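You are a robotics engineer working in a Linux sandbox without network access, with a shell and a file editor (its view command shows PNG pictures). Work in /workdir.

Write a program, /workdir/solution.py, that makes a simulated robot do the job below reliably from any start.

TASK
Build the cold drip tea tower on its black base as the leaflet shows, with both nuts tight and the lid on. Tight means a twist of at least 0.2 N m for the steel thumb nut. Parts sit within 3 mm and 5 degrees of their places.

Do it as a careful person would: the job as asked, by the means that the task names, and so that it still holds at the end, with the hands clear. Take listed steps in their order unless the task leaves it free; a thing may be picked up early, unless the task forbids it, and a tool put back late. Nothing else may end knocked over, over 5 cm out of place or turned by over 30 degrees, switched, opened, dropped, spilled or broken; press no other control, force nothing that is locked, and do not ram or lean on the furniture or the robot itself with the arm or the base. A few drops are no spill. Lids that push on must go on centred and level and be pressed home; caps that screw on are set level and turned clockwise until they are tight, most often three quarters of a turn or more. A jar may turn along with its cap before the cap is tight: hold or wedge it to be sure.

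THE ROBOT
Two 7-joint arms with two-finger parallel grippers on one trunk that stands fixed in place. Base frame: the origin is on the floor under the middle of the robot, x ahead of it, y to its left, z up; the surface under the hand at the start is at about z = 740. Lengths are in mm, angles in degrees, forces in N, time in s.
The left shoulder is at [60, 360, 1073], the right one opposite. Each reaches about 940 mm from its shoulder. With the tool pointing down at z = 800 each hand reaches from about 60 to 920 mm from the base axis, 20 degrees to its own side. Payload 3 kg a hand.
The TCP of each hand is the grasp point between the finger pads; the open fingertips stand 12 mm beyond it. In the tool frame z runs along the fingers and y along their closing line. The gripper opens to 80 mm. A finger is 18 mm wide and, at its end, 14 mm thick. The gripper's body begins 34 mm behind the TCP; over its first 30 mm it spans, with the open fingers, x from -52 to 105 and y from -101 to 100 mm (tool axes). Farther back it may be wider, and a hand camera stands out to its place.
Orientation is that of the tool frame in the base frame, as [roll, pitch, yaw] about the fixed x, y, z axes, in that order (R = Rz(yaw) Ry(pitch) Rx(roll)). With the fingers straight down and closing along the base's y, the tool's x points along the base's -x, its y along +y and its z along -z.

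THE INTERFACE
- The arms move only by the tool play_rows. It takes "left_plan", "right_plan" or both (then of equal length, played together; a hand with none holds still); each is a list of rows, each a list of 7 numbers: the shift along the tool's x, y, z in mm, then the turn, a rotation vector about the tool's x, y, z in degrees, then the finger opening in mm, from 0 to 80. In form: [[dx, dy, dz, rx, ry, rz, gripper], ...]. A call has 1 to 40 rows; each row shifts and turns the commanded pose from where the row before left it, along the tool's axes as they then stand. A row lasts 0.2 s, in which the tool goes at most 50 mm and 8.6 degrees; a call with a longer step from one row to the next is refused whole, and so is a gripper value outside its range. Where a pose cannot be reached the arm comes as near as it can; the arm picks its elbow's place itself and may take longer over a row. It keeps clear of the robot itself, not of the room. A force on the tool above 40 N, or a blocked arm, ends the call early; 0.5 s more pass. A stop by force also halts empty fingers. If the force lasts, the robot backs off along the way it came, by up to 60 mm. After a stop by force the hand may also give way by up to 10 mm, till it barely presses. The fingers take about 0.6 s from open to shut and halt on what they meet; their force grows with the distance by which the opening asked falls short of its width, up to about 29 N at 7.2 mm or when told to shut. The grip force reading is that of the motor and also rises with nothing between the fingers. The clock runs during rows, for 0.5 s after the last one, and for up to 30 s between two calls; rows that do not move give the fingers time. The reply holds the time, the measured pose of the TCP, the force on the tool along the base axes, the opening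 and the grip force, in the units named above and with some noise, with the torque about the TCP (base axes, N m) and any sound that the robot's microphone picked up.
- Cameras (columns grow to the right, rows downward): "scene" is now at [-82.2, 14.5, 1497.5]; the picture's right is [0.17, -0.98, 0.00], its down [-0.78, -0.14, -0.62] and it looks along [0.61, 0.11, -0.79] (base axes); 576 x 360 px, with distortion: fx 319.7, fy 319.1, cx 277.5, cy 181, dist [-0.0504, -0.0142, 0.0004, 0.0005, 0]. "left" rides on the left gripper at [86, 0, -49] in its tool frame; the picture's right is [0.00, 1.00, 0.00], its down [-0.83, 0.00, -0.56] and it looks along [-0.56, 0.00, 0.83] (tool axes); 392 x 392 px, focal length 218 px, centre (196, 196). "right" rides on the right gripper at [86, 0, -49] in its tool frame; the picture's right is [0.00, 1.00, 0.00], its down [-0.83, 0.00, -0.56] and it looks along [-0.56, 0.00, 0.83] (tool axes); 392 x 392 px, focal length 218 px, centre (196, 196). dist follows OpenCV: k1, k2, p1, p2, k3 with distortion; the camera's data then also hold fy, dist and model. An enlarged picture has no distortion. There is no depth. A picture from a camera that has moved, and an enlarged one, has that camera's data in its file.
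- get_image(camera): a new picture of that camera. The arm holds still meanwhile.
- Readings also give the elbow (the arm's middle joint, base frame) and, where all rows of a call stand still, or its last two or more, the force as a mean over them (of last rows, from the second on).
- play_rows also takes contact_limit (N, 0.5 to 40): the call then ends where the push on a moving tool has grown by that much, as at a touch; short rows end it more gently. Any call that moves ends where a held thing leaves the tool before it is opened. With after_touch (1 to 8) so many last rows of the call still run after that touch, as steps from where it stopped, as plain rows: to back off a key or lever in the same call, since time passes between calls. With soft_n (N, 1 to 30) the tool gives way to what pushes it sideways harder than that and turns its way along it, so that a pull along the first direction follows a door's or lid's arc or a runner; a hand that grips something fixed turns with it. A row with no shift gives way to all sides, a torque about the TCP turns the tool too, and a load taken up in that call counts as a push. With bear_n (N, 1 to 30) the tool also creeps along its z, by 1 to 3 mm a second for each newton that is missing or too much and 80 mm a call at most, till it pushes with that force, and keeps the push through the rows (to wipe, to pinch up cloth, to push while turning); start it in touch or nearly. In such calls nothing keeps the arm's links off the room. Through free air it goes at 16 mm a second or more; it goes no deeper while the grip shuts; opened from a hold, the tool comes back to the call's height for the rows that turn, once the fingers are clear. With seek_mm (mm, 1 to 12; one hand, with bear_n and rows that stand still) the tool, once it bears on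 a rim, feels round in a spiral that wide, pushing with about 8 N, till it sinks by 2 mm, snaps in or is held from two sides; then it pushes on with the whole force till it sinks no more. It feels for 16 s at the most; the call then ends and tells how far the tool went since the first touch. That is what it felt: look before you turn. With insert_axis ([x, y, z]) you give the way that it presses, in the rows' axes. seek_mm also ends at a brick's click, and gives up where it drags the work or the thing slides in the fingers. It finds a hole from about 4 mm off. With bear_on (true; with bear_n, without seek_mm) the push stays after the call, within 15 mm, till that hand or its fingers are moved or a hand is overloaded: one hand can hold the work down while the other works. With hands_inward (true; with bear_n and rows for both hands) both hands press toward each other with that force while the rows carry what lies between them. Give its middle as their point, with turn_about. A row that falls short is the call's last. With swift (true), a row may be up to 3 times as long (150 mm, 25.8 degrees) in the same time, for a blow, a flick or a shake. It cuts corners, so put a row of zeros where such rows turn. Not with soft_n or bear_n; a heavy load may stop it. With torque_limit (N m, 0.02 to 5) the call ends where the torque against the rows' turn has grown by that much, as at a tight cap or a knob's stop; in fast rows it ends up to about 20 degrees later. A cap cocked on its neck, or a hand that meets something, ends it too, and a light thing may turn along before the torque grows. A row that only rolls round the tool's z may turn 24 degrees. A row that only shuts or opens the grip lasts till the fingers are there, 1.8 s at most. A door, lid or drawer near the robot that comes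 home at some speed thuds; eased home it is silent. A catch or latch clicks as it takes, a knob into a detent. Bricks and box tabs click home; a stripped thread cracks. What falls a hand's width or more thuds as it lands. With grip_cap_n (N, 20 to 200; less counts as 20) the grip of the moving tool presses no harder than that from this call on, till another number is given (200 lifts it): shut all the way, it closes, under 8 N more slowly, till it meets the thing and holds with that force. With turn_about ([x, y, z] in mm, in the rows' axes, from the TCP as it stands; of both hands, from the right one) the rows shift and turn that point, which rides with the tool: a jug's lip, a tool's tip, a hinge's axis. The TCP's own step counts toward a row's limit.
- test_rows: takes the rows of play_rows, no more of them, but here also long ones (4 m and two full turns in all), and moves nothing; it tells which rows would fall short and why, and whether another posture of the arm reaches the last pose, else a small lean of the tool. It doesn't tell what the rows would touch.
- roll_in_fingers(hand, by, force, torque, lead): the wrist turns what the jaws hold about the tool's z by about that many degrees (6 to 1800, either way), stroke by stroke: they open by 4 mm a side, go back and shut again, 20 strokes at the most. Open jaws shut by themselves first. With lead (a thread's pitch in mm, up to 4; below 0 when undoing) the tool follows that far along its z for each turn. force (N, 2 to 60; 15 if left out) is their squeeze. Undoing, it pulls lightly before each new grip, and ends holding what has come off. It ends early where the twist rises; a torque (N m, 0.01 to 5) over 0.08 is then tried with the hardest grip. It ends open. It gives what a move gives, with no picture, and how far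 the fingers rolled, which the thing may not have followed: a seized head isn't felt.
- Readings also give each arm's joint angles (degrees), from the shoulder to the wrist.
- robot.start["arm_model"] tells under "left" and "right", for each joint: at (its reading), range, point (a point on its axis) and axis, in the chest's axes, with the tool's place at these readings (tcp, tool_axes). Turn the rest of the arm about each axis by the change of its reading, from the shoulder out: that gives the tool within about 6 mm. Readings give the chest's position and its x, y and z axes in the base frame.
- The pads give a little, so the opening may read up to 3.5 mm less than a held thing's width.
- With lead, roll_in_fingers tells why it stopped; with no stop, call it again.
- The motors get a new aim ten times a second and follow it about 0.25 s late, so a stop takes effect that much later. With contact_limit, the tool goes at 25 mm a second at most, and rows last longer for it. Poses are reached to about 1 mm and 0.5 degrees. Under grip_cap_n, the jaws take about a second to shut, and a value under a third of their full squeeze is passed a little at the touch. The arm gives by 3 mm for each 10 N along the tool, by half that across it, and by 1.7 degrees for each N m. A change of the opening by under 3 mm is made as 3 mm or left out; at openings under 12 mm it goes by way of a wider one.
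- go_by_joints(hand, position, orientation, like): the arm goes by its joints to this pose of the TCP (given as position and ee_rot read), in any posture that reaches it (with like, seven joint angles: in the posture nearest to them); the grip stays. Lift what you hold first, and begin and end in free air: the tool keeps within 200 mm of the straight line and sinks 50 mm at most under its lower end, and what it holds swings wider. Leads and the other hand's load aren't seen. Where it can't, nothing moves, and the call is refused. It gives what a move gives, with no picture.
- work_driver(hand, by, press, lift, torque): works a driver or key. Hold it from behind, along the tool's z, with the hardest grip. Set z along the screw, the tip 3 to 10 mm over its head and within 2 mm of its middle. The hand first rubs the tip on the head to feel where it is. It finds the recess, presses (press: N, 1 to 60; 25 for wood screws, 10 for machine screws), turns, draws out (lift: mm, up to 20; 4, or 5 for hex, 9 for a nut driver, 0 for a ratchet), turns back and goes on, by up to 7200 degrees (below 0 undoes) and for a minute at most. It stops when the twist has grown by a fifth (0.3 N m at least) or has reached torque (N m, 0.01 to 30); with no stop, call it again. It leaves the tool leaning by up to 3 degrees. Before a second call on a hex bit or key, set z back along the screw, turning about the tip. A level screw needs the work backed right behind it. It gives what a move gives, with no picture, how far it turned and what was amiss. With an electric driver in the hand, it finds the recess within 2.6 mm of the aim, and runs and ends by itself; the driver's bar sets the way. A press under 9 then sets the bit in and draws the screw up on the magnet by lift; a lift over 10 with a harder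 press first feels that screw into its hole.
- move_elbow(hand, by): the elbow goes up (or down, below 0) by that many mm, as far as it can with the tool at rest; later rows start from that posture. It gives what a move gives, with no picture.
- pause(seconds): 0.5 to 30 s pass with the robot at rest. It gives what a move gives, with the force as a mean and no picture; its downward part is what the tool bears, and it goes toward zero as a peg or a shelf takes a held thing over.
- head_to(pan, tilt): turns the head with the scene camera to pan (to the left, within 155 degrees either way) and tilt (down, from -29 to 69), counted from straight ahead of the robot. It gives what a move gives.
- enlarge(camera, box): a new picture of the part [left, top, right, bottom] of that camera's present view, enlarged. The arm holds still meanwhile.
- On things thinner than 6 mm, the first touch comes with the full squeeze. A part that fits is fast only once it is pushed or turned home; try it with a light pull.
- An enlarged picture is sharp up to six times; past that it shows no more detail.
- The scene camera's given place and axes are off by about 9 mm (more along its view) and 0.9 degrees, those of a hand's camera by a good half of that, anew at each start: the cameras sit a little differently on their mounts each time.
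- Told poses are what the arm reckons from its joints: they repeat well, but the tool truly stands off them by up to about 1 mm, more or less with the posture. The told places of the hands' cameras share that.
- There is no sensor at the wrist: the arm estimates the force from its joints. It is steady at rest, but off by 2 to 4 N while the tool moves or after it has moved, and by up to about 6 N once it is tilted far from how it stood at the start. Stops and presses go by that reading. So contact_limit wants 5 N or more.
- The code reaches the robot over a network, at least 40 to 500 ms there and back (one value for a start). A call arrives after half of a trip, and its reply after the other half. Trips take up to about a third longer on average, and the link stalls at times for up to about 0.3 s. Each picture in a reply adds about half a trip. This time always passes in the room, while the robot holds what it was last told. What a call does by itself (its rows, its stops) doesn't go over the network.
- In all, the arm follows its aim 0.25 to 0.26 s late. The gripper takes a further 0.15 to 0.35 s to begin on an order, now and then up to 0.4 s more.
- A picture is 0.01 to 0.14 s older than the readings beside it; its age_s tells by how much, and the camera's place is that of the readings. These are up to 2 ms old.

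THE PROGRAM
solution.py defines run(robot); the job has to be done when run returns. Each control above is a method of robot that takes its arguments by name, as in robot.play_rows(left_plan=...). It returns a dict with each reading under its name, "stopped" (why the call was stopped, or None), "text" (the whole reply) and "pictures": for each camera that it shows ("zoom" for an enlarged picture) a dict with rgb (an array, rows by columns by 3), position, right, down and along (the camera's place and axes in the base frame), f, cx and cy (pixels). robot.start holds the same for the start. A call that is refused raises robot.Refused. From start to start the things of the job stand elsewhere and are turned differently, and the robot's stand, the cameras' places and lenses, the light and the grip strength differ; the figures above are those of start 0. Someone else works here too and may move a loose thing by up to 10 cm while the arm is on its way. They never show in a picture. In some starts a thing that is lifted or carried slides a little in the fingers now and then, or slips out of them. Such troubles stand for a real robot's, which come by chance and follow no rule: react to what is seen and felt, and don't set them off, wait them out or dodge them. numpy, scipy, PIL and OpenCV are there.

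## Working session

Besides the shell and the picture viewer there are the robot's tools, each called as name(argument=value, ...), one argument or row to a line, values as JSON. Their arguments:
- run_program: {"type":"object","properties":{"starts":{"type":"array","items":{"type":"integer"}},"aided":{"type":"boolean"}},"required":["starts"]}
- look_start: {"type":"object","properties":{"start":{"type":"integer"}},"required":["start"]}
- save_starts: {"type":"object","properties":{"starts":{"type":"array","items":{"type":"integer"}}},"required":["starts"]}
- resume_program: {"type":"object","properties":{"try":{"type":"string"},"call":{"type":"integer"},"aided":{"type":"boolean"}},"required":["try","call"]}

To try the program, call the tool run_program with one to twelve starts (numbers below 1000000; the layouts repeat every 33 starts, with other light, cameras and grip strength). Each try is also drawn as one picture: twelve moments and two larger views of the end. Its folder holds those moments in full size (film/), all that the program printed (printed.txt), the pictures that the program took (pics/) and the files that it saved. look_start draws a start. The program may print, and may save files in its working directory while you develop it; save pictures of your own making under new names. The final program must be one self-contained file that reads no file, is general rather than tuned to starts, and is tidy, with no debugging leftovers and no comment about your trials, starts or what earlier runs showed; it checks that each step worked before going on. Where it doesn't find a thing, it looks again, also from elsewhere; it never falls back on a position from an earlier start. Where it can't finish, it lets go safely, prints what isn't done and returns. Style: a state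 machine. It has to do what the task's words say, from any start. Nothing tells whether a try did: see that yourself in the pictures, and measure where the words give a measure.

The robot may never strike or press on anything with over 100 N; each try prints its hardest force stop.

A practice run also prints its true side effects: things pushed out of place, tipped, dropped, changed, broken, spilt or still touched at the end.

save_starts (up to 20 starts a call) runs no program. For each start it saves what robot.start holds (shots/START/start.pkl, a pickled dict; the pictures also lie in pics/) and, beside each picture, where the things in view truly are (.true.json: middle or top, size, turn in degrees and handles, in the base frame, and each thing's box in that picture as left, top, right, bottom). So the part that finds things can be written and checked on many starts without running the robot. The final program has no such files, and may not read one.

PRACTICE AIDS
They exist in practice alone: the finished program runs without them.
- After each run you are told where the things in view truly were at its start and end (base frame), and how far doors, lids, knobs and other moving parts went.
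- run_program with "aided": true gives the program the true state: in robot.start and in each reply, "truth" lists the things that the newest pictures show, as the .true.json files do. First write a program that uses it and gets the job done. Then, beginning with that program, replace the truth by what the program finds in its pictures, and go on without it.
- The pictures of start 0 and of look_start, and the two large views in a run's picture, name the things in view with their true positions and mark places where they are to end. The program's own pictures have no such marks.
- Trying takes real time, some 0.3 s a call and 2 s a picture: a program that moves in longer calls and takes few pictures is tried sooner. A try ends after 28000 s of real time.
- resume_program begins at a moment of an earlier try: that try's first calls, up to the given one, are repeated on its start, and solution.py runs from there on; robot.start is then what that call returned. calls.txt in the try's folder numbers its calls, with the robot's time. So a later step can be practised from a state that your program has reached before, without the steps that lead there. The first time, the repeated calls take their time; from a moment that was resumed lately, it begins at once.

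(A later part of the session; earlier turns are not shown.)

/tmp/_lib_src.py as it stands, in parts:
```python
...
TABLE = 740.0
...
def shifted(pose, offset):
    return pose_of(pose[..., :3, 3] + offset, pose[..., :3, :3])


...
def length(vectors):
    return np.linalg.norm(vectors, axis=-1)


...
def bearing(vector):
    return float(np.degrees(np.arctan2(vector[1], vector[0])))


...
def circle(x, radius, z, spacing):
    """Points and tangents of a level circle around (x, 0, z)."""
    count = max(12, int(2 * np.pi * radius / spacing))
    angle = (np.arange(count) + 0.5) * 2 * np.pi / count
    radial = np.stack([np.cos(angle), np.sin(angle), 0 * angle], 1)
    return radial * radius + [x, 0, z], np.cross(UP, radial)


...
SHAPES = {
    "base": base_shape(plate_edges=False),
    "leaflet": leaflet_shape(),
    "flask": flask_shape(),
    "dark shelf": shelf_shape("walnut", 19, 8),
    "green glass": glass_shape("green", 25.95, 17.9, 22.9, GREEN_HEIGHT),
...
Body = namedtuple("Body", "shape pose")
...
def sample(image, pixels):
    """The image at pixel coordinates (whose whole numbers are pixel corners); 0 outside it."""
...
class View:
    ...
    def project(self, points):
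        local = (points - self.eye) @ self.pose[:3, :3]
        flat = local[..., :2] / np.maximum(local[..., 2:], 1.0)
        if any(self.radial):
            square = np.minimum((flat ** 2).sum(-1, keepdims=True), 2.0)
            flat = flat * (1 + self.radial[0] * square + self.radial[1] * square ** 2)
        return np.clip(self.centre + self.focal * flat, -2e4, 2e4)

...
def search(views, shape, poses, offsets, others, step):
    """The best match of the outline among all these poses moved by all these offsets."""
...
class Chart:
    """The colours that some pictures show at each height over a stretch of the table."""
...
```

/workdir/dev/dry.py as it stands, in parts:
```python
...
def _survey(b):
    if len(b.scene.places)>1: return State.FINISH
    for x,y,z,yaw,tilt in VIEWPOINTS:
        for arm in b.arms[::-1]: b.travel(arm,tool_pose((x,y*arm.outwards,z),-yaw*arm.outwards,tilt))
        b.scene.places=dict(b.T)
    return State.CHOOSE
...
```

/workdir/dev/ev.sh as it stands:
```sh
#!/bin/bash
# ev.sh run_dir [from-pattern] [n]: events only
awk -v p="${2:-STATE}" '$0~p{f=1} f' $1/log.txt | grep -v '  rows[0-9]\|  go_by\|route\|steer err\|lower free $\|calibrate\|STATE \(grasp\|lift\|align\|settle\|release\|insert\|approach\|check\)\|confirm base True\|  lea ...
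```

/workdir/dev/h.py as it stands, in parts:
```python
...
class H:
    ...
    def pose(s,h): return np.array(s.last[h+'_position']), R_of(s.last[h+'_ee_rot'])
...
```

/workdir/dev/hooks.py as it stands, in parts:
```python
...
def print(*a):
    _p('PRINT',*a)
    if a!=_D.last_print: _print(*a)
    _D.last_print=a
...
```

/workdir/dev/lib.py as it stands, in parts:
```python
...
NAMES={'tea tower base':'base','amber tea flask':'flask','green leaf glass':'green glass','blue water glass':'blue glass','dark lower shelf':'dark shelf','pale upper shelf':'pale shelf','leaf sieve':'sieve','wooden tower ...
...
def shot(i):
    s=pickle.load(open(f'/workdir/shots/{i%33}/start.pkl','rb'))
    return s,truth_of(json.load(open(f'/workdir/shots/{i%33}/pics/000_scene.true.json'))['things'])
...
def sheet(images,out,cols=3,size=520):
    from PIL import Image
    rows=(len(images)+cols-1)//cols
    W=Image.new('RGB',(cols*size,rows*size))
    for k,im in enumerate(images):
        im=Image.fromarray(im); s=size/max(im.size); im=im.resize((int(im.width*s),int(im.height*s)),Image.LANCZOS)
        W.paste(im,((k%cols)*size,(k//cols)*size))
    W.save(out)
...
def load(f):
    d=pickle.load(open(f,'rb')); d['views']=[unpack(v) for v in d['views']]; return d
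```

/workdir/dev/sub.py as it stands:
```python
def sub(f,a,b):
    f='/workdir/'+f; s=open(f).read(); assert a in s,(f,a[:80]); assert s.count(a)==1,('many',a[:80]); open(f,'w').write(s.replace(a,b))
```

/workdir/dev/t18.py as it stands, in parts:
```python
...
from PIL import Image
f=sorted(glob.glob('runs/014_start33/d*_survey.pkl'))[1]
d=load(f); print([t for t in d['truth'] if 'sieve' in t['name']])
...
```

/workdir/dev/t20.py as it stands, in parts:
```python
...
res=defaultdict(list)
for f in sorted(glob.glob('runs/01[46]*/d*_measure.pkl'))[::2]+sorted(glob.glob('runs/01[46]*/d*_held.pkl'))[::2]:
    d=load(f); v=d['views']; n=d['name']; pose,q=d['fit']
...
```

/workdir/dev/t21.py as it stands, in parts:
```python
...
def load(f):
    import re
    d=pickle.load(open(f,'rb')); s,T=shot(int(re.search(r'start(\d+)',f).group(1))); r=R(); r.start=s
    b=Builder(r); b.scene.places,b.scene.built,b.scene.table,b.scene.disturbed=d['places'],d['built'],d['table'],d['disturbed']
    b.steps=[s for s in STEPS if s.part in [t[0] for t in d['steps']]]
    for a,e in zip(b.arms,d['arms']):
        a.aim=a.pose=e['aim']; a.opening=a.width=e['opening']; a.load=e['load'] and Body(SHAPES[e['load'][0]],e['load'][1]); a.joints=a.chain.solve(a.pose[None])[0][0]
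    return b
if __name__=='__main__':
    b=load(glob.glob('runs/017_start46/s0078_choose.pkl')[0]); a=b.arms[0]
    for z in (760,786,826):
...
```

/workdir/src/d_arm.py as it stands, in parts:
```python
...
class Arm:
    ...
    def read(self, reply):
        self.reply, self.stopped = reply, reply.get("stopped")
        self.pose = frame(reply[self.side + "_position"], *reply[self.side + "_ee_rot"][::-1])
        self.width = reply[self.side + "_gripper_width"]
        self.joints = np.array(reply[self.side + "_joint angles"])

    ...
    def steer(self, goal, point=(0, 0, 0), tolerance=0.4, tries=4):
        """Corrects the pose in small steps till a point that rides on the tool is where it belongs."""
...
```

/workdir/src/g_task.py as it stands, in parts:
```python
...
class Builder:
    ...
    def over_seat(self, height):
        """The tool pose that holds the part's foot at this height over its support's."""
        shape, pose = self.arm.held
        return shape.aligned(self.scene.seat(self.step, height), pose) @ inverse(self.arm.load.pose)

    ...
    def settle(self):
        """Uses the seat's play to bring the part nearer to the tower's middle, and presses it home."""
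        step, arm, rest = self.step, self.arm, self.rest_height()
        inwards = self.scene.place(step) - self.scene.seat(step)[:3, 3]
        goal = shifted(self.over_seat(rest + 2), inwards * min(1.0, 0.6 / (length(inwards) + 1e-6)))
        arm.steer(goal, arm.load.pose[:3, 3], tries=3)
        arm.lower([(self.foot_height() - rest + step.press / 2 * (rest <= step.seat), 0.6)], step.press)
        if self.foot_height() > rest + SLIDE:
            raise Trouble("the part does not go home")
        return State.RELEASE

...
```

View /workdir/runs/021_start60/film.png

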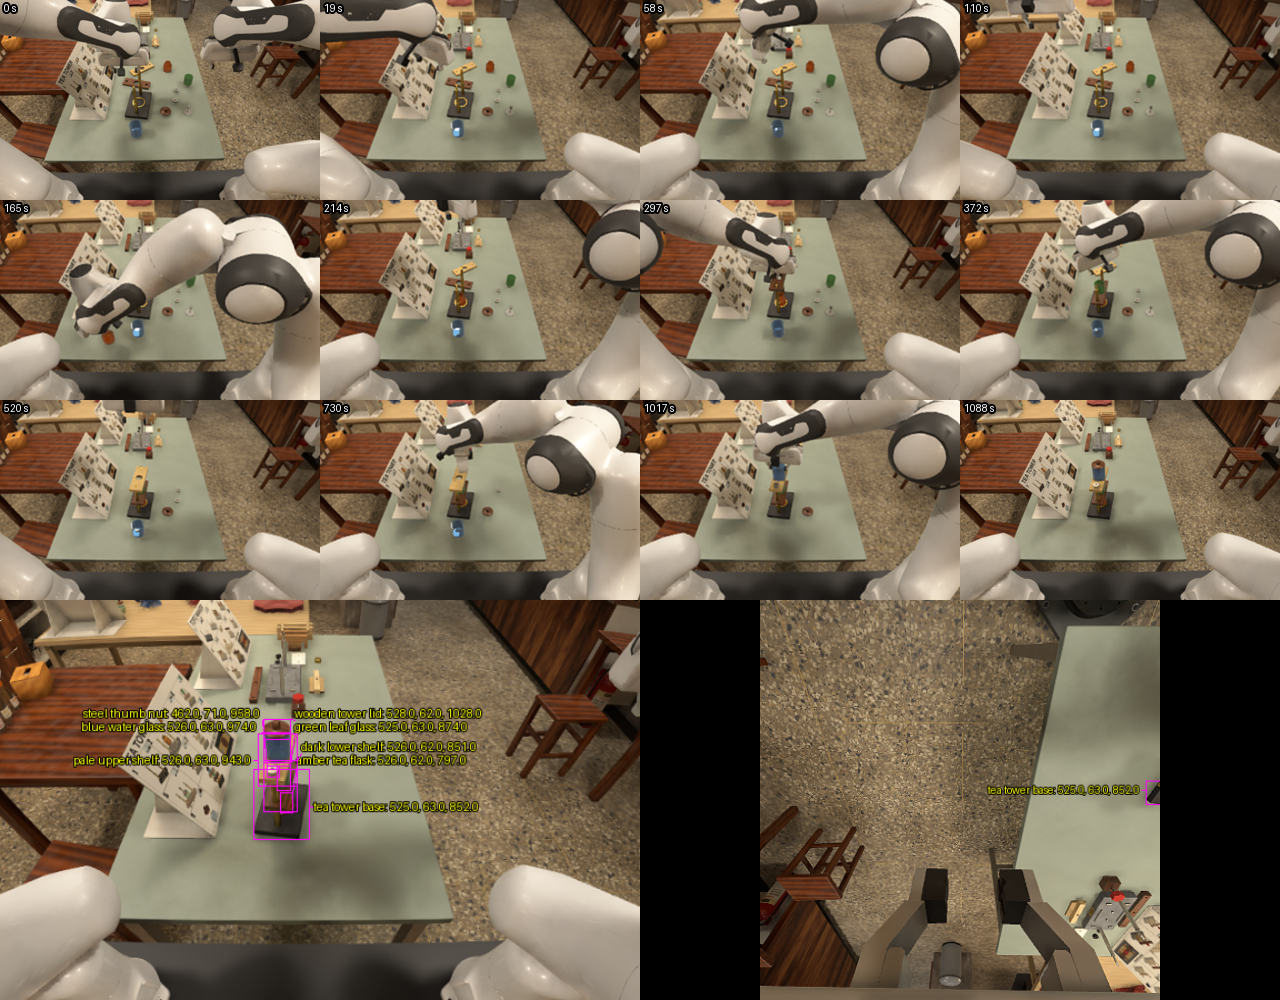

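```bash
cd /workdir; cat > dev/t26.py <<'E'
exec(open('/workdir/dev/lib.py').read())
import re
rows=[]
for r in sorted(sum((glob.glob(a) for a in sys.argv[1:]),[])):
    if 'tower is built' not in open(r+'/log.txt').read(): continue
    T={}
    for f in sorted(glob.glob(r+'/d*_measure.pkl'))[-14:]:
        for t in pickle.load(open(f,'rb'))['truth']:
            n=NAMES.get(t['name'])
            if n: T[n]=np.array(t['centre'])
    b=T['base']
    f=lambda a,c:(T[a]-T[c])[:2].astype(int).tolist() if a in T and length((T[a]-b)[:2])<10 else None
    est=re.findall(r'in tower lid off place \[([^]]*)\]',open(r+'/log.txt').read())[-1]
    print(r[5:],'pale-base',f('pale shelf','base'),'blue-pale',f('blue glass','pale shelf'),'lid-blue',f('lid','blue glass'),'LID',f('lid','base'),'est',est,'| dark',f('dark shelf','base'),'green',f('green glass','base'),'sieve',f('sieve','base'),'flask',f('flask','base'))
E
python3 dev/t26.py 'runs/017*' 'runs/020*' 'runs/021*'
```

```text
017_start42 pale-base [0, -1] blue-pale [0, 0] lid-blue [1, 0] LID [1, -1] est  0.82 -0.42 -0.07 | dark [0, 0] green [0, 0] sieve [1, -1] flask [1, 0]
017_start43 pale-base [-1, 1] blue-pale [0, -1] lid-blue [1, 0] LID [0, 0] est  0.68  0.34 -0.   | dark [0, 1] green [0, 1] sieve [1, 0] flask [0, 0]
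017_start44 pale-base [0, 1] blue-pale [0, -1] lid-blue [0, 1] LID [0, 1] est -0.01  0.23  0.   | dark [0, 1] green [0, 1] sieve [1, 0] flask [0, 1]
017_start45 pale-base [1, 0] blue-pale [-1, 0] lid-blue [0, 1] LID [0, 1] est  0.34  0.27 -0.08 | dark [1, 0] green [1, 0] sieve [1, 1] flask [1, 0]
020_start47 pale-base [-1, 1] blue-pale [1, -1] lid-blue [-1, 1] LID [-1, 1] est -0.63  0.31  0.05 | dark [0, 0] green [0, 0] sieve [2, 1] flask [0, 0]
020_start48 pale-base [1, 1] blue-pale [-1, -1] lid-blue [1, 0] LID [1, 0] est  1.02 -0.73  0.34 | dark [1, 1] green [0, 1] sieve [0, -1] flask [0, 0]
020_start49 pale-base [0, 0] blue-pale [0, 1] lid-blue [1, -1] LID [1, 0] est 0.38 0.54 0.16 | dark [-1, -1] green [-1, 0] sieve [-1, 0] flask [0, 0]
020_start50 pale-base [1, 0] blue-pale [0, 0] lid-blue [0, 1] LID [1, 1] est -0.    0.55 -0.53 | dark [1, 0] green [1, 0] sieve [1, 0] flask [1, 0]
020_start53 pale-base [1, -1] blue-pale [0, 1] lid-blue [1, 0] LID [2, 0] est  0.86  0.35 -0.69 | dark [0, 0] green [0, 0] sieve [-1, 0] flask [0, 0]
020_start55 pale-base [1, 0] blue-pale [-1, -1] lid-blue [0, 1] LID [0, 0] est 0.   0.51 0.09 | dark [1, 0] green [1, 0] sieve [1, -1] flask [0, 0]
020_start56 pale-base [-1, 0] blue-pale [0, 1] lid-blue [1, 0] LID [0, 1] est -0.08 -0.18 -0.04 | dark [0, 0] green [0, 0] sieve [0, 0] flask [0, 0]
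020_start57 pale-base [0, 0] blue-pale [0, 0] lid-blue [-1, 1] LID [-1, 1] est  0.56  0.64 -0.14 | dark [0, 0] green [-1, 0] sieve [-1, 0] flask [0, 0]
020_start58 pale-base [0, 0] blue-pale [0, -1] lid-blue [0, 0] LID [0, -1] est  0.4  -0.39 -0.07 | dark [-1, 0] green [-1, 1] sieve [-1, 0] flask [0, 0]
021_start59 pale-base [0, 0] blue-pale [0, 0] lid-blue [0, 0] LID [0, 0] est -0.25 -0.69 -0.21 | dark [0, 0] green [-1, 0] sieve [-1, 0] flask [0, 0]
021_start60 pale-base [1, 0] blue-pale [0, 0] lid-blue [2, -1] LID [3, -1] est  0.74 -0.61 -0.19 | dark [1, -1] green [0, 0] sieve [1, 1] flask [1, -1]
021_start61 pale-base [0, 0] blue-pale [1, 0] lid-blue [0, 0] LID [1, 0] est  0.45 -0.42 -0.01 | dark [0, 0] green [0, 0] sieve [1, -1] flask [0, 1]
021_start62 pale-base [0, -1] blue-pale [0, 0] lid-blue [0, 0] LID [0, -1] est  0.5  -0.39  0.06 | dark [1, 0] green [0, 0] sieve [0, 0] flask [0, -1]
021_start63 pale-base [0, 1] blue-pale [0, -1] lid-blue [-1, 1] LID [-1, 1] est -0.46  1.11 -0.62 | dark [0, 0] green [1, -2] sieve [2, -1] flask [1, 0]
021_start64 pale-base [-1, 0] blue-pale [0, 0] lid-blue [1, 0] LID [0, 0] est -0.12  0.35 -0.01 | dark [0, 0] green [0, 0] sieve [0, 0] flask [0, 0]
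021_start65 pale-base [-1, 0] blue-pale [1, 1] lid-blue [-1, -1] LID [-1, 0] est -0.57 -0.48  0.28 | dark [0, 1] green [1, 0] sieve [0, 0] flask [0, 0]
021_start66 pale-base [0, 0] blue-pale [0, 0] lid-blue [0, 0] LID [0, 0] est 0.64 0.5  0.01 | dark [0, 0] green [1, 0] sieve [1, -1] flask [1, -1]
021_start67 pale-base [0, 1] blue-pale [0, 0] lid-blue [1, 0] LID [1, 1] est  0.18  0.6  -0.98 | dark [0, 1] green [1, 1] sieve [2, 1] flask [-1, 0]
021_start68 pale-base [0, 1] blue-pale [1, -1] lid-blue [-1, 0] LID [0, 0] est -0.44 -0.44 -0.35 | dark [0, 0] green [0, 1] sieve [-1, 0] flask [0, 1]
021_start69 pale-base [-1, 0] blue-pale [1, 0] lid-blue [0, 0] LID [0, 0] est -0.42  0.08 -0.3  | dark [0, 1] green [-1, 0] sieve [-1, 0] flask [-1, 0]
021_start70 pale-base [1, 0] blue-pale [0, 0] lid-blue [0, 0] LID [1, 0] est  0.74 -0.13 -0.05 | dark [0, 1] green [0, 0] sieve [-1, 0] flask [0, -1]
```

```bash
cd /workdir; grep -h "roll_in" runs/021_start60/log.txt | sed -E 's/F \[[^]]*\] //; s/ j \[[^]]*\]//' | cut -c1-330; echo; grep -h "roll_in" runs/021_start*/log.txt runs/020*/log.txt | sed -E 's/.* j \[[^]]*\]//; s/\[.fingers rolled.*//' | sort | uniq -c; for r in runs/021*; do echo $r $(grep -c "STATE tighten" $r/log.txt) $(grep -c "FEEL_IN" $r/log.txt) $(grep -c "STATE check" $r/log.txt) $(grep -c "STATE insert" $r/log.txt) $(grep -c "STATE look_around" $r/log.txt) $(grep -c "RELAY" $r/log.txt); done
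```

```text
[ 627.3 c351]     roll_in_fingers r [588.5, 55.3, 967.5] [179.5, 0.1, 97.9] M [0.26, 0.26, -0.04] w 36.8  ['fingers rolled: 1180.0', 'strokes: 7']
[ 690.1 c352]     roll_in_fingers r [588.0, 55.9, 962.2] [-179.7, -0.1, 117.7] M [0.13, 0.01, -0.05] w 37.7  ['fingers rolled: 880.0', 'strokes: 6']
[ 730.2 c371]     roll_in_fingers r [588.6, 55.2, 966.3] [-179.9, 0.3, 98.3] M [0.36, 0.3, -0.04] w 38.4 the twist at the wrist rose to the torque asked for ['fingers rolled: 129.0', 'strokes: 3']
[ 841.6 c409]     roll_in_fingers r [461.5, 72.6, 968.8] [-179.3, -0.1, 126.8] M [0.32, -0.02, 0.0] w 37.7  ['fingers rolled: 1100.0', 'strokes: 7']
[ 904.5 c410]     roll_in_fingers r [461.8, 72.1, 963.7] [-179.6, -0.5, 126.1] M [0.13, 0.03, 0.07] w 37.7  ['fingers rolled: 900.0', 'strokes: 6']
[ 963.5 c431]     roll_in_fingers r [462.2, 72.0, 966.3] [179.8, 0.3, -44.3] M [0.25, -0.04, -0.06] w 37.5 the twist at the wrist rose to the torque asked for ['fingers rolled: 176.0', 'strokes: 5']

     92   
     45  the twist at the wrist rose to the torque asked for 
runs/021_start59 2 0 9 10 0 3
runs/021_start60 4 1 11 10 0 3
runs/021_start61 2 0 9 9 0 3
runs/021_start62 2 0 9 9 0 1
runs/021_start63 2 1 11 23 0 1
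runs/021_start64 2 1 9 9 1 2
runs/021_start65 2 0 9 9 0 1
runs/021_start66 2 1 9 9 1 2
runs/021_start67 2 0 9 9 1 5
runs/021_start68 2 0 9 9 0 3
runs/021_start69 2 2 9 11 0 3
runs/021_start70 2 1 9 11 0 5
```

```bash
cd /workdir; W=200 dev/ev.sh runs/021_start63 "STATE choose flask" 400 | grep -v "accept confirm\|accept find " | cut -c1-200 | head -120
```

```text
[ 87.8 c67] STATE choose flask
[ 87.8 c67] choose flask right direct w 56 tilt 0 gap 44 ease 48 [ 596. -241.3 788.25] part lean 0
[ 140.2 c84] STATE carry flask
[ 144.4 c87] held flask q 0.76 foot [-0.49 0.06 47.78] moved [-0.52 0.06 -0.24] turn [-0.17 -0.18 0. ] | truth-est [-1.87 -0.65 -0.22] yaw -155.0 tilt 0
[ 157.5 c90] lower free foot 36.0 (entry 31.5 seat 24.0) off [1.05 0.45] lean 0.1 yaw -42.1
[ 157.5 c91] held flask q 0.78 foot [-0.18 -0.09 47.62] moved [ 0.32 -0.15 -0.16] turn [0.16 0.08 0. ] | truth-est [-1.9 -0.91 0.01] yaw -155.0 tilt 0
[ 157.5 c91] adjust base True [536.55 4.33 740. ] yaw -3.61 lean 0.00 moved [ 0.13 0.16 -0. ] | truth-est [-2.55 -0.33 0. ] yaw -4.0 tilt 0
[ 162.3 c93] lower TOUCH foot 29.7 (entry 31.5 seat 24.0) off [-0.52 -0.13] lean 0.1 yaw -42.3
[ 163.8 c95] held flask q 0.78 foot [-0.34 -0.09 47.53] moved [-0.16 0.01 -0.09] turn [ 0.02 -0.19 0. ] | truth-est [-1.42 -0.79 0.19] yaw -155.0 tilt 0
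[ 163.8 c95] adjust base True [536.62 4.36 740. ] yaw -3.60 lean 0.00 moved [ 0.08 0.03 -0. ] | truth-est [-2.62 -0.36 0. ] yaw -4.0 tilt 0
[ 171.9 c100] lower TOUCH foot 29.2 (entry 31.5 seat 24.0) off [-1.11 0.36] lean 0.1 yaw -42.2
[ 173.3 c102] held flask q 0.77 foot [-0.35 -0.12 47.52] moved [-0.01 -0.03 -0.01] turn [ 0.01 -0.02 -0. ] | truth-est [-1.89 -1.15 0.22] yaw -155.0 tilt 0
[ 173.3 c102] adjust base True [536.54 4.4 740. ] yaw -3.58 lean 0.00 moved [-0.08 0.04 0. ] | truth-est [-2.54 -0.4 0. ] yaw -4.0 tilt 0
[ 181.1 c107] lower TOUCH foot 30.0 (entry 31.5 seat 24.0) off [-0.31 0.3 ] lean 0.1 yaw -42.3
[ 182.6 c109] held flask q 0.78 foot [-0.36 -0.12 47.51] moved [-0.01 -0. -0.01] turn [ 0.02 0.01 -0. ] | truth-est [-1.97 -1.1 -0.29] yaw -155.0 tilt 0
[ 182.6 c109] adjust base True [536.33 4.32 740. ] yaw -3.53 lean 0.00 moved [-0.22 -0.08 0. ] | truth-est [-2.33 -0.32 0. ] yaw -4.0 tilt 0
[ 190.6 c114] lower TOUCH foot 28.5 (entry 31.5 seat 24.0) off [-1.06 0.7 ] lean 0.2 yaw -42.3
[ 192.0 c116] held flask q 0.76 foot [-0.35 -0.16 47.53] moved [ 0.01 -0.04 0.02] turn [ 0.02 0.08 -0. ] | truth-est [-1.59 -0.7 -0.15] yaw -155.0 tilt 0
[ 192.0 c116] adjust base True [536.6 4.38 740. ] yaw -3.47 lean 0.00 moved [0.27 0.06 0. ] | truth-est [-2.6 -0.38 0. ] yaw -4.0 tilt 0
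[ 196.7 c118] lower TOUCH foot 29.3 (entry 31.5 seat 24.0) off [-1.27 -0.32] lean 0.2 yaw -42.4
[ 198.1 c120] held flask q 0.75 foot [-0.41 -0.17 47.46] moved [-0.07 -0.02 -0.07] turn [ 0.03 -0.09 -0. ] | truth-est [-1.3 -0.98 -0.44] yaw -155.0 tilt 0
[ 198.1 c120] adjust base True [536.36 4.42 740. ] yaw -3.46 lean 0.00 moved [-0.23 0.05 0. ] | truth-est [-2.36 -0.42 0. ] yaw -4.0 tilt 0
[ 202.8 c122] lower free foot 26.2 (entry 31.5 seat 24.0) off [-1.85 -0.08] lean 0.2 yaw -42.3
[ 208.3 c126] lower TOUCH foot 25.2 (entry 31.5 seat 24.0) off [ 0.64 -0.31] lean 0.3 yaw -42.3
[ 215.8 c131] accept find_in_tower flask True q [0.77] col 0.00 [537.35 4.67 764.19] yaw -3.46 lean 0.00 moved [0.99 0.24 0.19] | truth-est [-2.35 -0.66 -0.19] yaw -154.0 tilt 0
[ 215.8 c131] in tower flask off place [ 1.03 -0.1 0.19] lean 0.0
[ 215.8 c131] STATE choose dark shelf
[ 215.8 c131] choose dark shelf left direct w 12 tilt 0 gap 18 ease 52 [ 488.28 -148.11 753.79] part lean 0
[ 256.0 c151] STATE carry dark shelf
[ 260.0 c154] held dark shelf q 0.93 foot [ 0. -23.87 14.11] moved [ 0.12 -1. 0.22] turn [-0.41 0.04 -0.12] | truth-est [-0.28 -0.13 0.21] yaw -3.0 tilt 0
[ 265.7 c156] lower free foot 203.6 (entry 196.0 seat 104.0) off [0.02 0.03] lean 0.3 yaw -0.1
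[ 265.7 c157] held dark shelf q 0.94 foot [ -0.05 -23.91 14.16] moved [-0.05 -0.04 0.05] turn [-0.06 -0.01 0. ] | truth-est [-0.17 0.05 0.44] yaw -4.0 tilt 0
[ 276.9 c160] lower free foot 106.8 (entry 196.0 seat 104.0) off [-0.73 0.63] lean 0.1 yaw 0.0
[ 282.8 c164] lower TOUCH foot 103.9 (entry 196.0 seat 104.0) off [-0.38 -0.13] lean 0.2 yaw -0.1
[ 289.2 c169] accept find_in_tower dark shelf True q [0.97] col 0.99 [534.83 4.23 843.55] yaw -3.72 lean 0.00 moved [-0.18 0.23 -0.45] | truth-est [-0.83 -0.23 0.45] yaw -4.0 tilt 0
[ 289.2 c169] in tower dark shelf off place [ 0.02 -0.04 -0.45] lean 0.0
[ 289.2 c169] STATE choose green glass
[ 289.2 c169] choose green glass right RELAY w 52 tilt 45 gap 16 ease 7 [883.78 -4.45 809.77] part lean 0
[ 328.0 c193] STATE set_down green glass
[ 328.0 c194] held green glass q 0.85 foot [49.31 -0.22 48.43] moved [-0.4 -0.22 -0.68] turn [ 0.01 -0.53 -0.03] | truth-est [-2.49 -1.71 -0.53] yaw -131.0 tilt 0
[ 337.4 c199] held green glass q 0.74 foot [48.19 0.08 49.66] moved [-1.13 0.29 1.23] turn [-0.16 -0.69 0.35] | truth-est [ 0.77 -1.21 -0.62] yaw -26.0 tilt 1
[ 345.4 c201] lower TOUCH 
[ 350.3 c204] STATE choose green glass
[ 350.3 c204] choose green glass right direct w 52 tilt 0 gap 60 ease 46 [ 595. -280. 804.] part lean 0
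[ 368.3 c217] PRINT lift, green glass: the part has left the fingers
[ 368.3 c217] STATE recover green glass
[ 371.8 c220] STATE survey green glass
[ 413.6 c257] STATE choose green glass
[ 413.6 c257] choose green glass right direct w 52 tilt 0 gap 43 ease 45 [ 594.61 -281. 804.25] part lean 0
[ 454.8 c267] accept inspect green glass True q [0.94 0.94 0.41 0.39] col 0.80 [ 594.99 -281.33 739.75] yaw 0.00 lean 0.01 moved [ 0.39 -0.34 -0.5 ] | truth-est [-1. -0.68 0.1 ] yaw -20.0 tilt 0
[ 460.9 c271] accept inspect green glass True q [0.88 0.88 0.37 0.34] col 0.94 [ 595.29 -281.44 739.79] yaw -0.00 lean 0.02 moved [ 0.3 -0.12 0.04] | truth-est [-1.3 -0.57 0.06] yaw -20.0 tilt 0
[ 473.0 c278] STATE carry green glass
[ 477.6 c281] held green glass q 0.77 foot [-0.71 -0.03 64.57] moved [-0.93 -0.03 -0.15] turn [ 0.05 -0.24 0. ] | truth-est [-1.68 -0.54 0.38] yaw 102.0 tilt 0
[ 485.6 c283] lower free foot 20.4 (entry 14.0 seat -8.0) off [0.59 0.12] lean 0.3 yaw -42.5
[ 485.6 c284] held green glass q 0.87 foot [-1.09 -0.81 64.34] moved [-0.37 -0.78 -0.23] turn [ 0.47 -0.4 0.01] | truth-est [-1.83 -1.41 -0.13] yaw 102.0 tilt 0
[ 485.6 c284] adjust dark shelf True [535.93 4.52 843.55] yaw -3.67 lean 0.00 moved [-0.2 0.07 0. ] | truth-est [-1.93 -0.52 0.45] yaw -4.0 tilt 0
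[ 489.9 c286] lower TOUCH foot 12.1 (entry 14.0 seat -8.0) off [-1.08 -0.22] lean 0.1 yaw -42.4
[ 491.4 c288] held green glass q 0.89 foot [-0.9 -0.75 64.31] moved [ 0.18 0.06 -0.03] turn [-0.06 0.09 0. ] | truth-est [-1.35 -0.96 0.04] yaw 102.0 tilt 1
[ 491.4 c288] adjust dark shelf True [536.05 4.65 843.55] yaw -3.71 lean 0.00 moved [ 0.12 0.12 -0. ] | truth-est [-2.05 -0.65 0.45] yaw -4.0 tilt 0
[ 496.9 c291] lower TOUCH foot 13.3 (entry 14.0 seat -8.0) off [0.14 0.46] lean 0.1 yaw -42.4
[ 498.1 c293] held green glass q 0.86 foot [-1.08 -0.8 64.24] moved [-0.17 -0.05 -0.07] turn [ 0.06 -0.14 0. ] | truth-est [-1.02 -1.26 -0.45] yaw 102.0 tilt 1
[ 498.1 c293] adjust dark shelf True [536.19 4.41 843.55] yaw -3.71 lean 0.00 moved [ 0.14 -0.23 -0. ] | truth-est [-1.19 -0.41 0.45] yaw -4.0 tilt 0
[ 505.4 c298] lower TOUCH foot 13.0 (entry 14.0 seat -8.0) off [-0.16 0.14] lean 0.2 yaw -42.4
[ 506.9 c300] held green glass q 0.91 foot [-0.96 -0.75 64.33] moved [0.12 0.05 0.09] turn [-0.03 0.12 0. ] | truth-est [-0.41 -1.1 0.32] yaw 102.0 tilt 1
[ 506.9 c300] adjust dark shelf True [536.01 4.47 843.55] yaw -3.70 lean 0.00 moved [-0.18 0.06 0. ] | truth-est [-1.01 -0.47 0.45] yaw -4.0 tilt 0
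[ 514.5 c302] lower free foot -6.6 (entry 14.0 seat -8.0) off [-0.41 0.54] lean 0.0 yaw -42.4
[ 519.9 c306] lower TOUCH foot -7.4 (entry 14.0 seat -8.0) off [-0.18 0.44] lean 0.1 yaw -42.4
[ 525.4 c311] accept find_in_tower green glass True q [0.98] col 0.55 [537.36 3.67 835.45] yaw -3.70 lean 0.02 moved [ 1.35 -0.8 -0.1 ] | truth-est [-1.38 -0.66 0.4 ] yaw 102.0 tilt 0
[ 525.4 c311] in tower green glass off place [ 1.76 -0.54 -0.1 ] lean 0.0
[ 525.4 c311] STATE choose green glass
[ 525.4 c311] choose green glass left direct w 52 tilt 0 gap 20 ease 44 [537.38 3.65 899.45] part lean 0
[ 561.7 c332] held green glass q 0.79 foot [-0.41 -0.06 63.54] moved [-0.37 -0.06 -0.02] turn [ 0.22 -0.15 -0.01] | truth-est [-0.88 -1.19 0.55] yaw 102.0 tilt 0
[ 561.7 c332] lower free foot -6.5 (entry 14.0 seat -8.0) off [ 1.55 -0.26] lean 0.3 yaw 41.8
[ 566.6 c335] lower free foot -8.2 (entry 14.0 seat -8.0) off [-0.35 0.04] lean 0.1 yaw 41.9
[ 572.5 c340] accept find_in_tower green glass True q [0.95] col 0.80 [535.22 3.52 835.46] yaw -3.69 lean 0.02 moved [-0.4 -0.65 -0.09] | truth-est [-0.21 -0.52 0.39] yaw 102.0 tilt 0
[ 572.5 c340] in tower green glass off place [ 0.16 -0.35 -0.09] lean 0.0
[ 572.5 c340] STATE choose sieve
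[ 572.5 c340] choose sieve right direct w 14 tilt 0 gap 60 ease 50 [338.09 125.94 797.09] part lean 0
[ 589.7 c350] accept inspect sieve True q [0.86 0.86 0.29 0.28] col 0.90 [338.35 125.76 739.66] yaw -0.00 lean 0.03 moved [ 0.25 -0.18 -0.43] | truth-est [-1.34 -0.75 0.54] yaw 138.0 tilt 0
[ 602.4 c355] accept inspect sieve True q [0.89 0.89 0.39 0.33] col 0.70 [339.02 125.61 739.8 ] yaw -0.00 lean 0.04 moved [ 0.67 -0.14 0.14] | truth-est [-2. -0.61 0.4 ] yaw 138.0 tilt 0
[ 615.9 c362] STATE carry sieve
[ 622.7 c366] held sieve q 0.80 foot [-0.2 -0.33 55.99] moved [-0.27 -0.33 -0.51] turn [ 0.24 -0.31 0. ] | truth-est [-0.98 -1.42 -0.31] yaw -88.0 tilt 0
[ 628.3 c368] lower free foot 83.6 (entry 76.3 seat 27.0) off [ 0.06 -0.61] lean 0.1 yaw -41.8
[ 628.3 c369] held sieve q 0.89 foot [-0.33 -0.24 56.15] moved [-0.13 0.09 0.15] turn [-0.07 0.03 -0. ] | truth-est [-0.15 -1.08 0.34] yaw -88.0 tilt 0
[ 628.3 c369] adjust green glass True [535.65 3.89 835.46] yaw -3.80 lean 0.02 moved [-0.44 -0.29 0. ] | truth-est [-0.63 -0.89 0.39] yaw 102.0 tilt 0
[ 639.5 c372] lower free foot 36.4 (entry 76.3 seat 27.0) off [ 0.05 -0.7 ] lean 0.2 yaw -41.8
[ 644.3 c376] lower free foot 33.5 (entry 76.3 seat 27.0) off [0.08 0.31] lean 0.2 yaw -41.8
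[ 649.4 c381] accept find_in_tower sieve True q [1.] col 0.00 [537.62 2.51 862.89] yaw -3.80 lean 0.02 moved [ 1.98 -1.38 0.43] | truth-est [-0.61 -0.51 0.31] yaw -88.0 tilt 0
[ 649.4 c381] in tower sieve off place [ 1.72 -1.54 0.43] lean 0.0
[ 649.4 c381] STATE choose sieve
[ 649.4 c381] choose sieve left direct w 14 tilt 0 gap 1 ease 57 [537.6 2.51 925.02] part lean 0
[ 680.3 c401] held sieve q 0.66 foot [-0.65 -0.19 62.45] moved [-0.92 -0.19 -0.45] turn [ 0.43 -0.04 0. ] | truth-est [-0.05 0.34 -0.13] yaw -88.0 tilt 0
[ 681.5 c402] lower free foot 28.6 (entry 76.3 seat 27.0) off [ 1.11 -1.87] lean 0.3 yaw 42.0
[ 683.9 c404] lower free foot 27.9 (entry 76.3 seat 27.0) off [0.02 0.48] lean 0.2 yaw 42.0
[ 688.8 c409] accept find_in_tower sieve True q [0.91] col 0.00 [536.14 2.91 862.79] yaw -3.68 lean 0.02 moved [ 0.08 -0.79 0.33] | truth-est [-0.13 0.09 0.41] yaw -88.0 tilt 0
[ 688.8 c409] in tower sieve off place [ 1.23 -0.66 0.33] lean 0.0
[ 688.8 c409] STATE choose pale shelf
[ 688.8 c409] choose pale shelf right direct w 58 tilt 0 gap 13 ease 37 [ 764.39 -100.24 755.28] part lean 0
[ 708.0 c420] accept inspect pale shelf True q [0.99 0.99] col 0.97 [ 764.14 -100.58 739.49] yaw 119.90 lean 0.01 moved [-0.25 -0.34 -0.79] | truth-est [-1.14 -0.42 0.51] yaw 120.0 tilt 0
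[ 713.1 c424] accept inspect pale shelf True q [0.99 0.99] col 0.91 [ 764.44 -100.8 739.45] yaw 119.92 lean 0.02 moved [ 0.3 -0.22 -0.04] | truth-est [-1.44 -0.2 0.55] yaw 120.0 tilt 0
[ 724.8 c431] STATE carry pale shelf
[ 733.3 c434] held pale shelf q 0.98 foot [-1.83 -0.07 21.63] moved [-1.8 -0.07 6.19] turn [ 0. -0.01 -0.06] | truth-est [-1.05 -0.23 -0.13] yaw -4.0 tilt 0
[ 738.3 c436] lower free foot 231.8 (entry 224.0 seat 196.0) off [-0.18 -0.46] lean 0.1 yaw -0.3
[ 738.3 c437] held pale shelf q 0.97 foot [-1.83 -0.06 21.6 ] moved [ 0. 0.01 -0.04] turn [-0.11 -0.03 -0.01] | truth-est [-1.21 -0.49 0.12] yaw -4.0 tilt 0
[ 748.4 c442] lower TOUCH foot 209.8 (entry 224.0 seat 196.0) off [-1.11 -0.11] lean 0.3 yaw -0.1
[ 753.2 c443] FEEL_IN foot 195.6 (entry 224.0 seat 196.0) off [-2.44 0.01] lean 0.5 yaw -0.2 stopped in row 2 (right hand): it sank and bears again, or is held from two sides; the commanded pose is no
[ 758.7 c447] lower TOUCH foot 196.3 (entry 224.0 seat 196.0) off [-0.87 -0.18] lean 0.1 yaw 0.1
[ 763.3 c452] accept find_in_tower pale shelf True q [0.99] col 0.92 [536.41 4.63 935.56] yaw -3.47 lean 0.02 moved [ 0.89 0.2 -0.44] | truth-est [-1.41 -0.63 0.44] yaw -3.0 tilt 0
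[ 763.3 c452] in tower pale shelf off place [ 0.65 0.78 -0.44] lean 0.0
[ 763.3 c452] STATE choose first nut
[ 763.3 c452] choose first nut left direct w 25 tilt 0 gap 12 ease 37 [481.78 113.82 756.08] part lean 0
[ 780.1 c462] accept inspect first nut True q [0.89 0.89 0.61 0.49] col 1.00 [481.68 113.52 740.47] yaw -11.26 lean 0.00 moved [-0.1 -0.3 0.4] | truth-est [-0.68 -0.52 -0.47] yaw -86.0 tilt 0
[ 792.7 c467] accept inspect first nut True q [0.92 0.92 0.59 0.56] col 0.69 [482.1 113.85 740.2 ] yaw -11.37 lean 0.00 moved [ 0.41 0.33 -0.27] | truth-est [-1.1 -0.85 -0.2 ] yaw -86.0 tilt 0
[ 804.5 c472] STATE carry first nut
[ 809.0 c476] held first nut q 0.82 foot [ 0.14 0.13 14.63] moved [ 0.44 0.13 -0.21] turn [-0.01 0.03 0.02] | truth-est [-0.91 -0.16 -0.16] yaw -168.0 tilt 0
[ 812.0 c478] lower free foot 230.6 (entry 224.0 seat 210.0) off [0.18 0.68] lean 0.2 yaw 30.1
[ 812.0 c479] held first nut q 0.90 foot [-0.14 0.2 14.78] moved [-0.28 0.07 0.15] turn [-0.09 -0. -0.02] | truth-est [-1.5 -0.1 -0.31] yaw -168.0 tilt 0
[ 812.0 c479] adjust base True [535.3 3.79 740. ] yaw -3.43 lean 0.00 moved [-0.18 0.06 0. ] | truth-est [-0.3 -0.79 0. ] yaw -4.0 tilt 0
[ 817.2 c481] lower TOUCH foot 218.0 (entry 224.0 seat 210.0) off [0.37 0.05] lean 0.2 yaw 30.1
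[ 817.2 c481] STATE tighten first nut
```

```bash
cd /workdir; cat > /tmp/p.py <<'E'
exec(open('/workdir/dev/sub.py').read())
sub('src/g_task.py','''        goal = shifted(self.over_seat(rest + 2), inwards * min(1.0, 0.6 / (length(inwards) + 1e-6)))
        arm.steer(goal, arm.load.pose[:3, 3], tries=3)
''','''        arm.steer(shifted(self.over_seat(rest + 2), inwards / 2), arm.load.pose[:3, 3], tries=3)
''')
E
python3 /tmp/p.py; cat > dev/t27.py <<'E'
exec(open('/workdir/dev/lib.py').read())
import re
for r in sorted(sum((glob.glob(a) for a in sys.argv[1:]),[])):
    n=int(re.search(r'start(\d+)',r).group(1)); s,T0=shot(n)
    first={}; done=set(); log=open(r+'/log.txt').read()
    for f in sorted(glob.glob(r+'/d*_*.pkl')):
        d=pickle.load(open(f,'rb'))
        held=d['name'] if f.endswith('held.pkl') else None
        if held: done.add(held.replace('second','first'))
        for t in d['truth']:
            nm=NAMES.get(t['name'])
            if not nm or nm in done or 'nut' in nm or t['centre'][2]>800 and nm not in('base','leaflet'): continue
            c=np.array(t['centre'][:2]); p=first.setdefault(nm,c)
            if length(c-p)>15:
                done.add(nm); rad=lambda q:min(length(q-[60,360]),length(q-[60,-360]))
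                print(r[5:],nm,p,'->',c,f'd {length(c-p):.0f} dir {bearing(c-p):.0f} r {rad(p):.0f}->{rad(c):.0f}',os.path.basename(f),'SLIP' if re.search(nm+': the part has left',log) else '', 'tilt',t.get('tilt'))
E
python3 dev/t27.py 'runs/016*' 'runs/017*' 'runs/020*' 'runs/021*'
```

```text
016_start35 dark shelf [ 590. -198.] -> [ 549. -256.] d 71 dir -125 r 554->500 d016_held.pkl  tilt 0
016_start37 flask [743. -60.] -> [817. -28.] d 81 dir 23 r 746->827 d018_survey.pkl SLIP tilt 90
016_start37 sieve [656. -33.] -> [617. -32.] d 39 dir 179 r 680->646 d104_survey.pkl SLIP tilt 0
016_start39 flask [877.   0.] -> [828.  23.] d 54 dir 155 r 893->839 d013_measure.pkl SLIP tilt 0
016_start40 green glass [680. 320.] -> [597. 259.] d 103 dir -144 r 621->546 d049_survey.pkl SLIP tilt 70
017_start44 dark shelf [ 500. -153.] -> [ 591. -176.] d 94 dir -14 r 486->562 d021_measure.pkl SLIP tilt 0
017_start46 flask [857.  88.] -> [910.   9.] d 95 dir -56 r 842->920 d013_measure.pkl  tilt 0
020_start48 flask [ 754. -192.] -> [ 794. -155.] d 54 dir 43 r 714->762 d014_measure.pkl  tilt 0
020_start51 sieve [750. 194.] -> [790. 130.] d 75 dir -58 r 710->765 d045_survey.pkl SLIP tilt 106
020_start52 flask [506.  82.] -> [571. 142.] d 88 dir 43 r 526->556 d013_measure.pkl  tilt 0
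020_start53 flask [750.  20.] -> [714. -33.] d 64 dir -124 r 769->731 d014_measure.pkl  tilt 0
020_start54 flask [897. 182.] -> [979. 138.] d 93 dir -28 r 856->945 d012_measure.pkl  tilt 0
020_start55 green glass [889.  48.] -> [905. 141.] d 94 dir 80 r 886->873 d040_measure.pkl  tilt 0
020_start57 sieve [401.  54.] -> [462. -16.] d 93 dir -49 r 458->529 d050_measure.pkl  tilt 0
021_start64 sieve [281. -51.] -> [ 276. -123.] d 72 dir -94 r 380->321 d048_measure.pkl  tilt 0
021_start67 sieve [ 401. -182.] -> [ 474. -207.] d 77 dir -19 r 385->441 d048_measure.pkl  tilt 0
021_start70 sieve [656. -33.] -> [ 665. -110.] d 78 dir -83 r 680->655 d059_survey.pkl SLIP tilt 106
```

```bash
cd /workdir; export OMP_NUM_THREADS=1; cat > dev/t28.py <<'E'
exec(open('/workdir/dev/lib.py').read())
ims=[]
for r in sorted(glob.glob('runs/021*'))[:8]+['runs/017_start46','runs/020_start54','runs/020_start55','runs/020_start50']:
    d=load(sorted(glob.glob(r+'/d*_survey.pkl'))[0]); v=d['views']
    others=[Body(SHAPES[n],p) for n,p in d['places'].items()]
    ch=Chart(v,[],(600,-400),(1300,500),2.0)
    pts=np.dstack([ch.cells,np.full(ch.cells.shape[:2],TABLE)]); tot=0
    for w,m in zip(v,ch.masks): tot=tot+sample(np.dstack([w.rgb*m[...,None],m]).astype(np.float32),w.project(pts))
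    im=np.uint8(tot[...,:3]/np.maximum(tot[...,3:],.5))[::-1,::-1].copy()
    px=lambda x,y:(int((500-y)/2),int((1300-x)/2))
    for y in (360,-360):
        cv2.circle(im,px(60,y),905//2,(0,0,255),1); cv2.circle(im,px(60,y),1000//2,(255,0,0),1)
    cv2.putText(im,r[-2:],(5,340),0,0.7,(255,255,0),2); ims.append(im)
sheet(ims,'v/a.png',4,450)
E
python3 dev/t28.py
```

```text
(no output)
```

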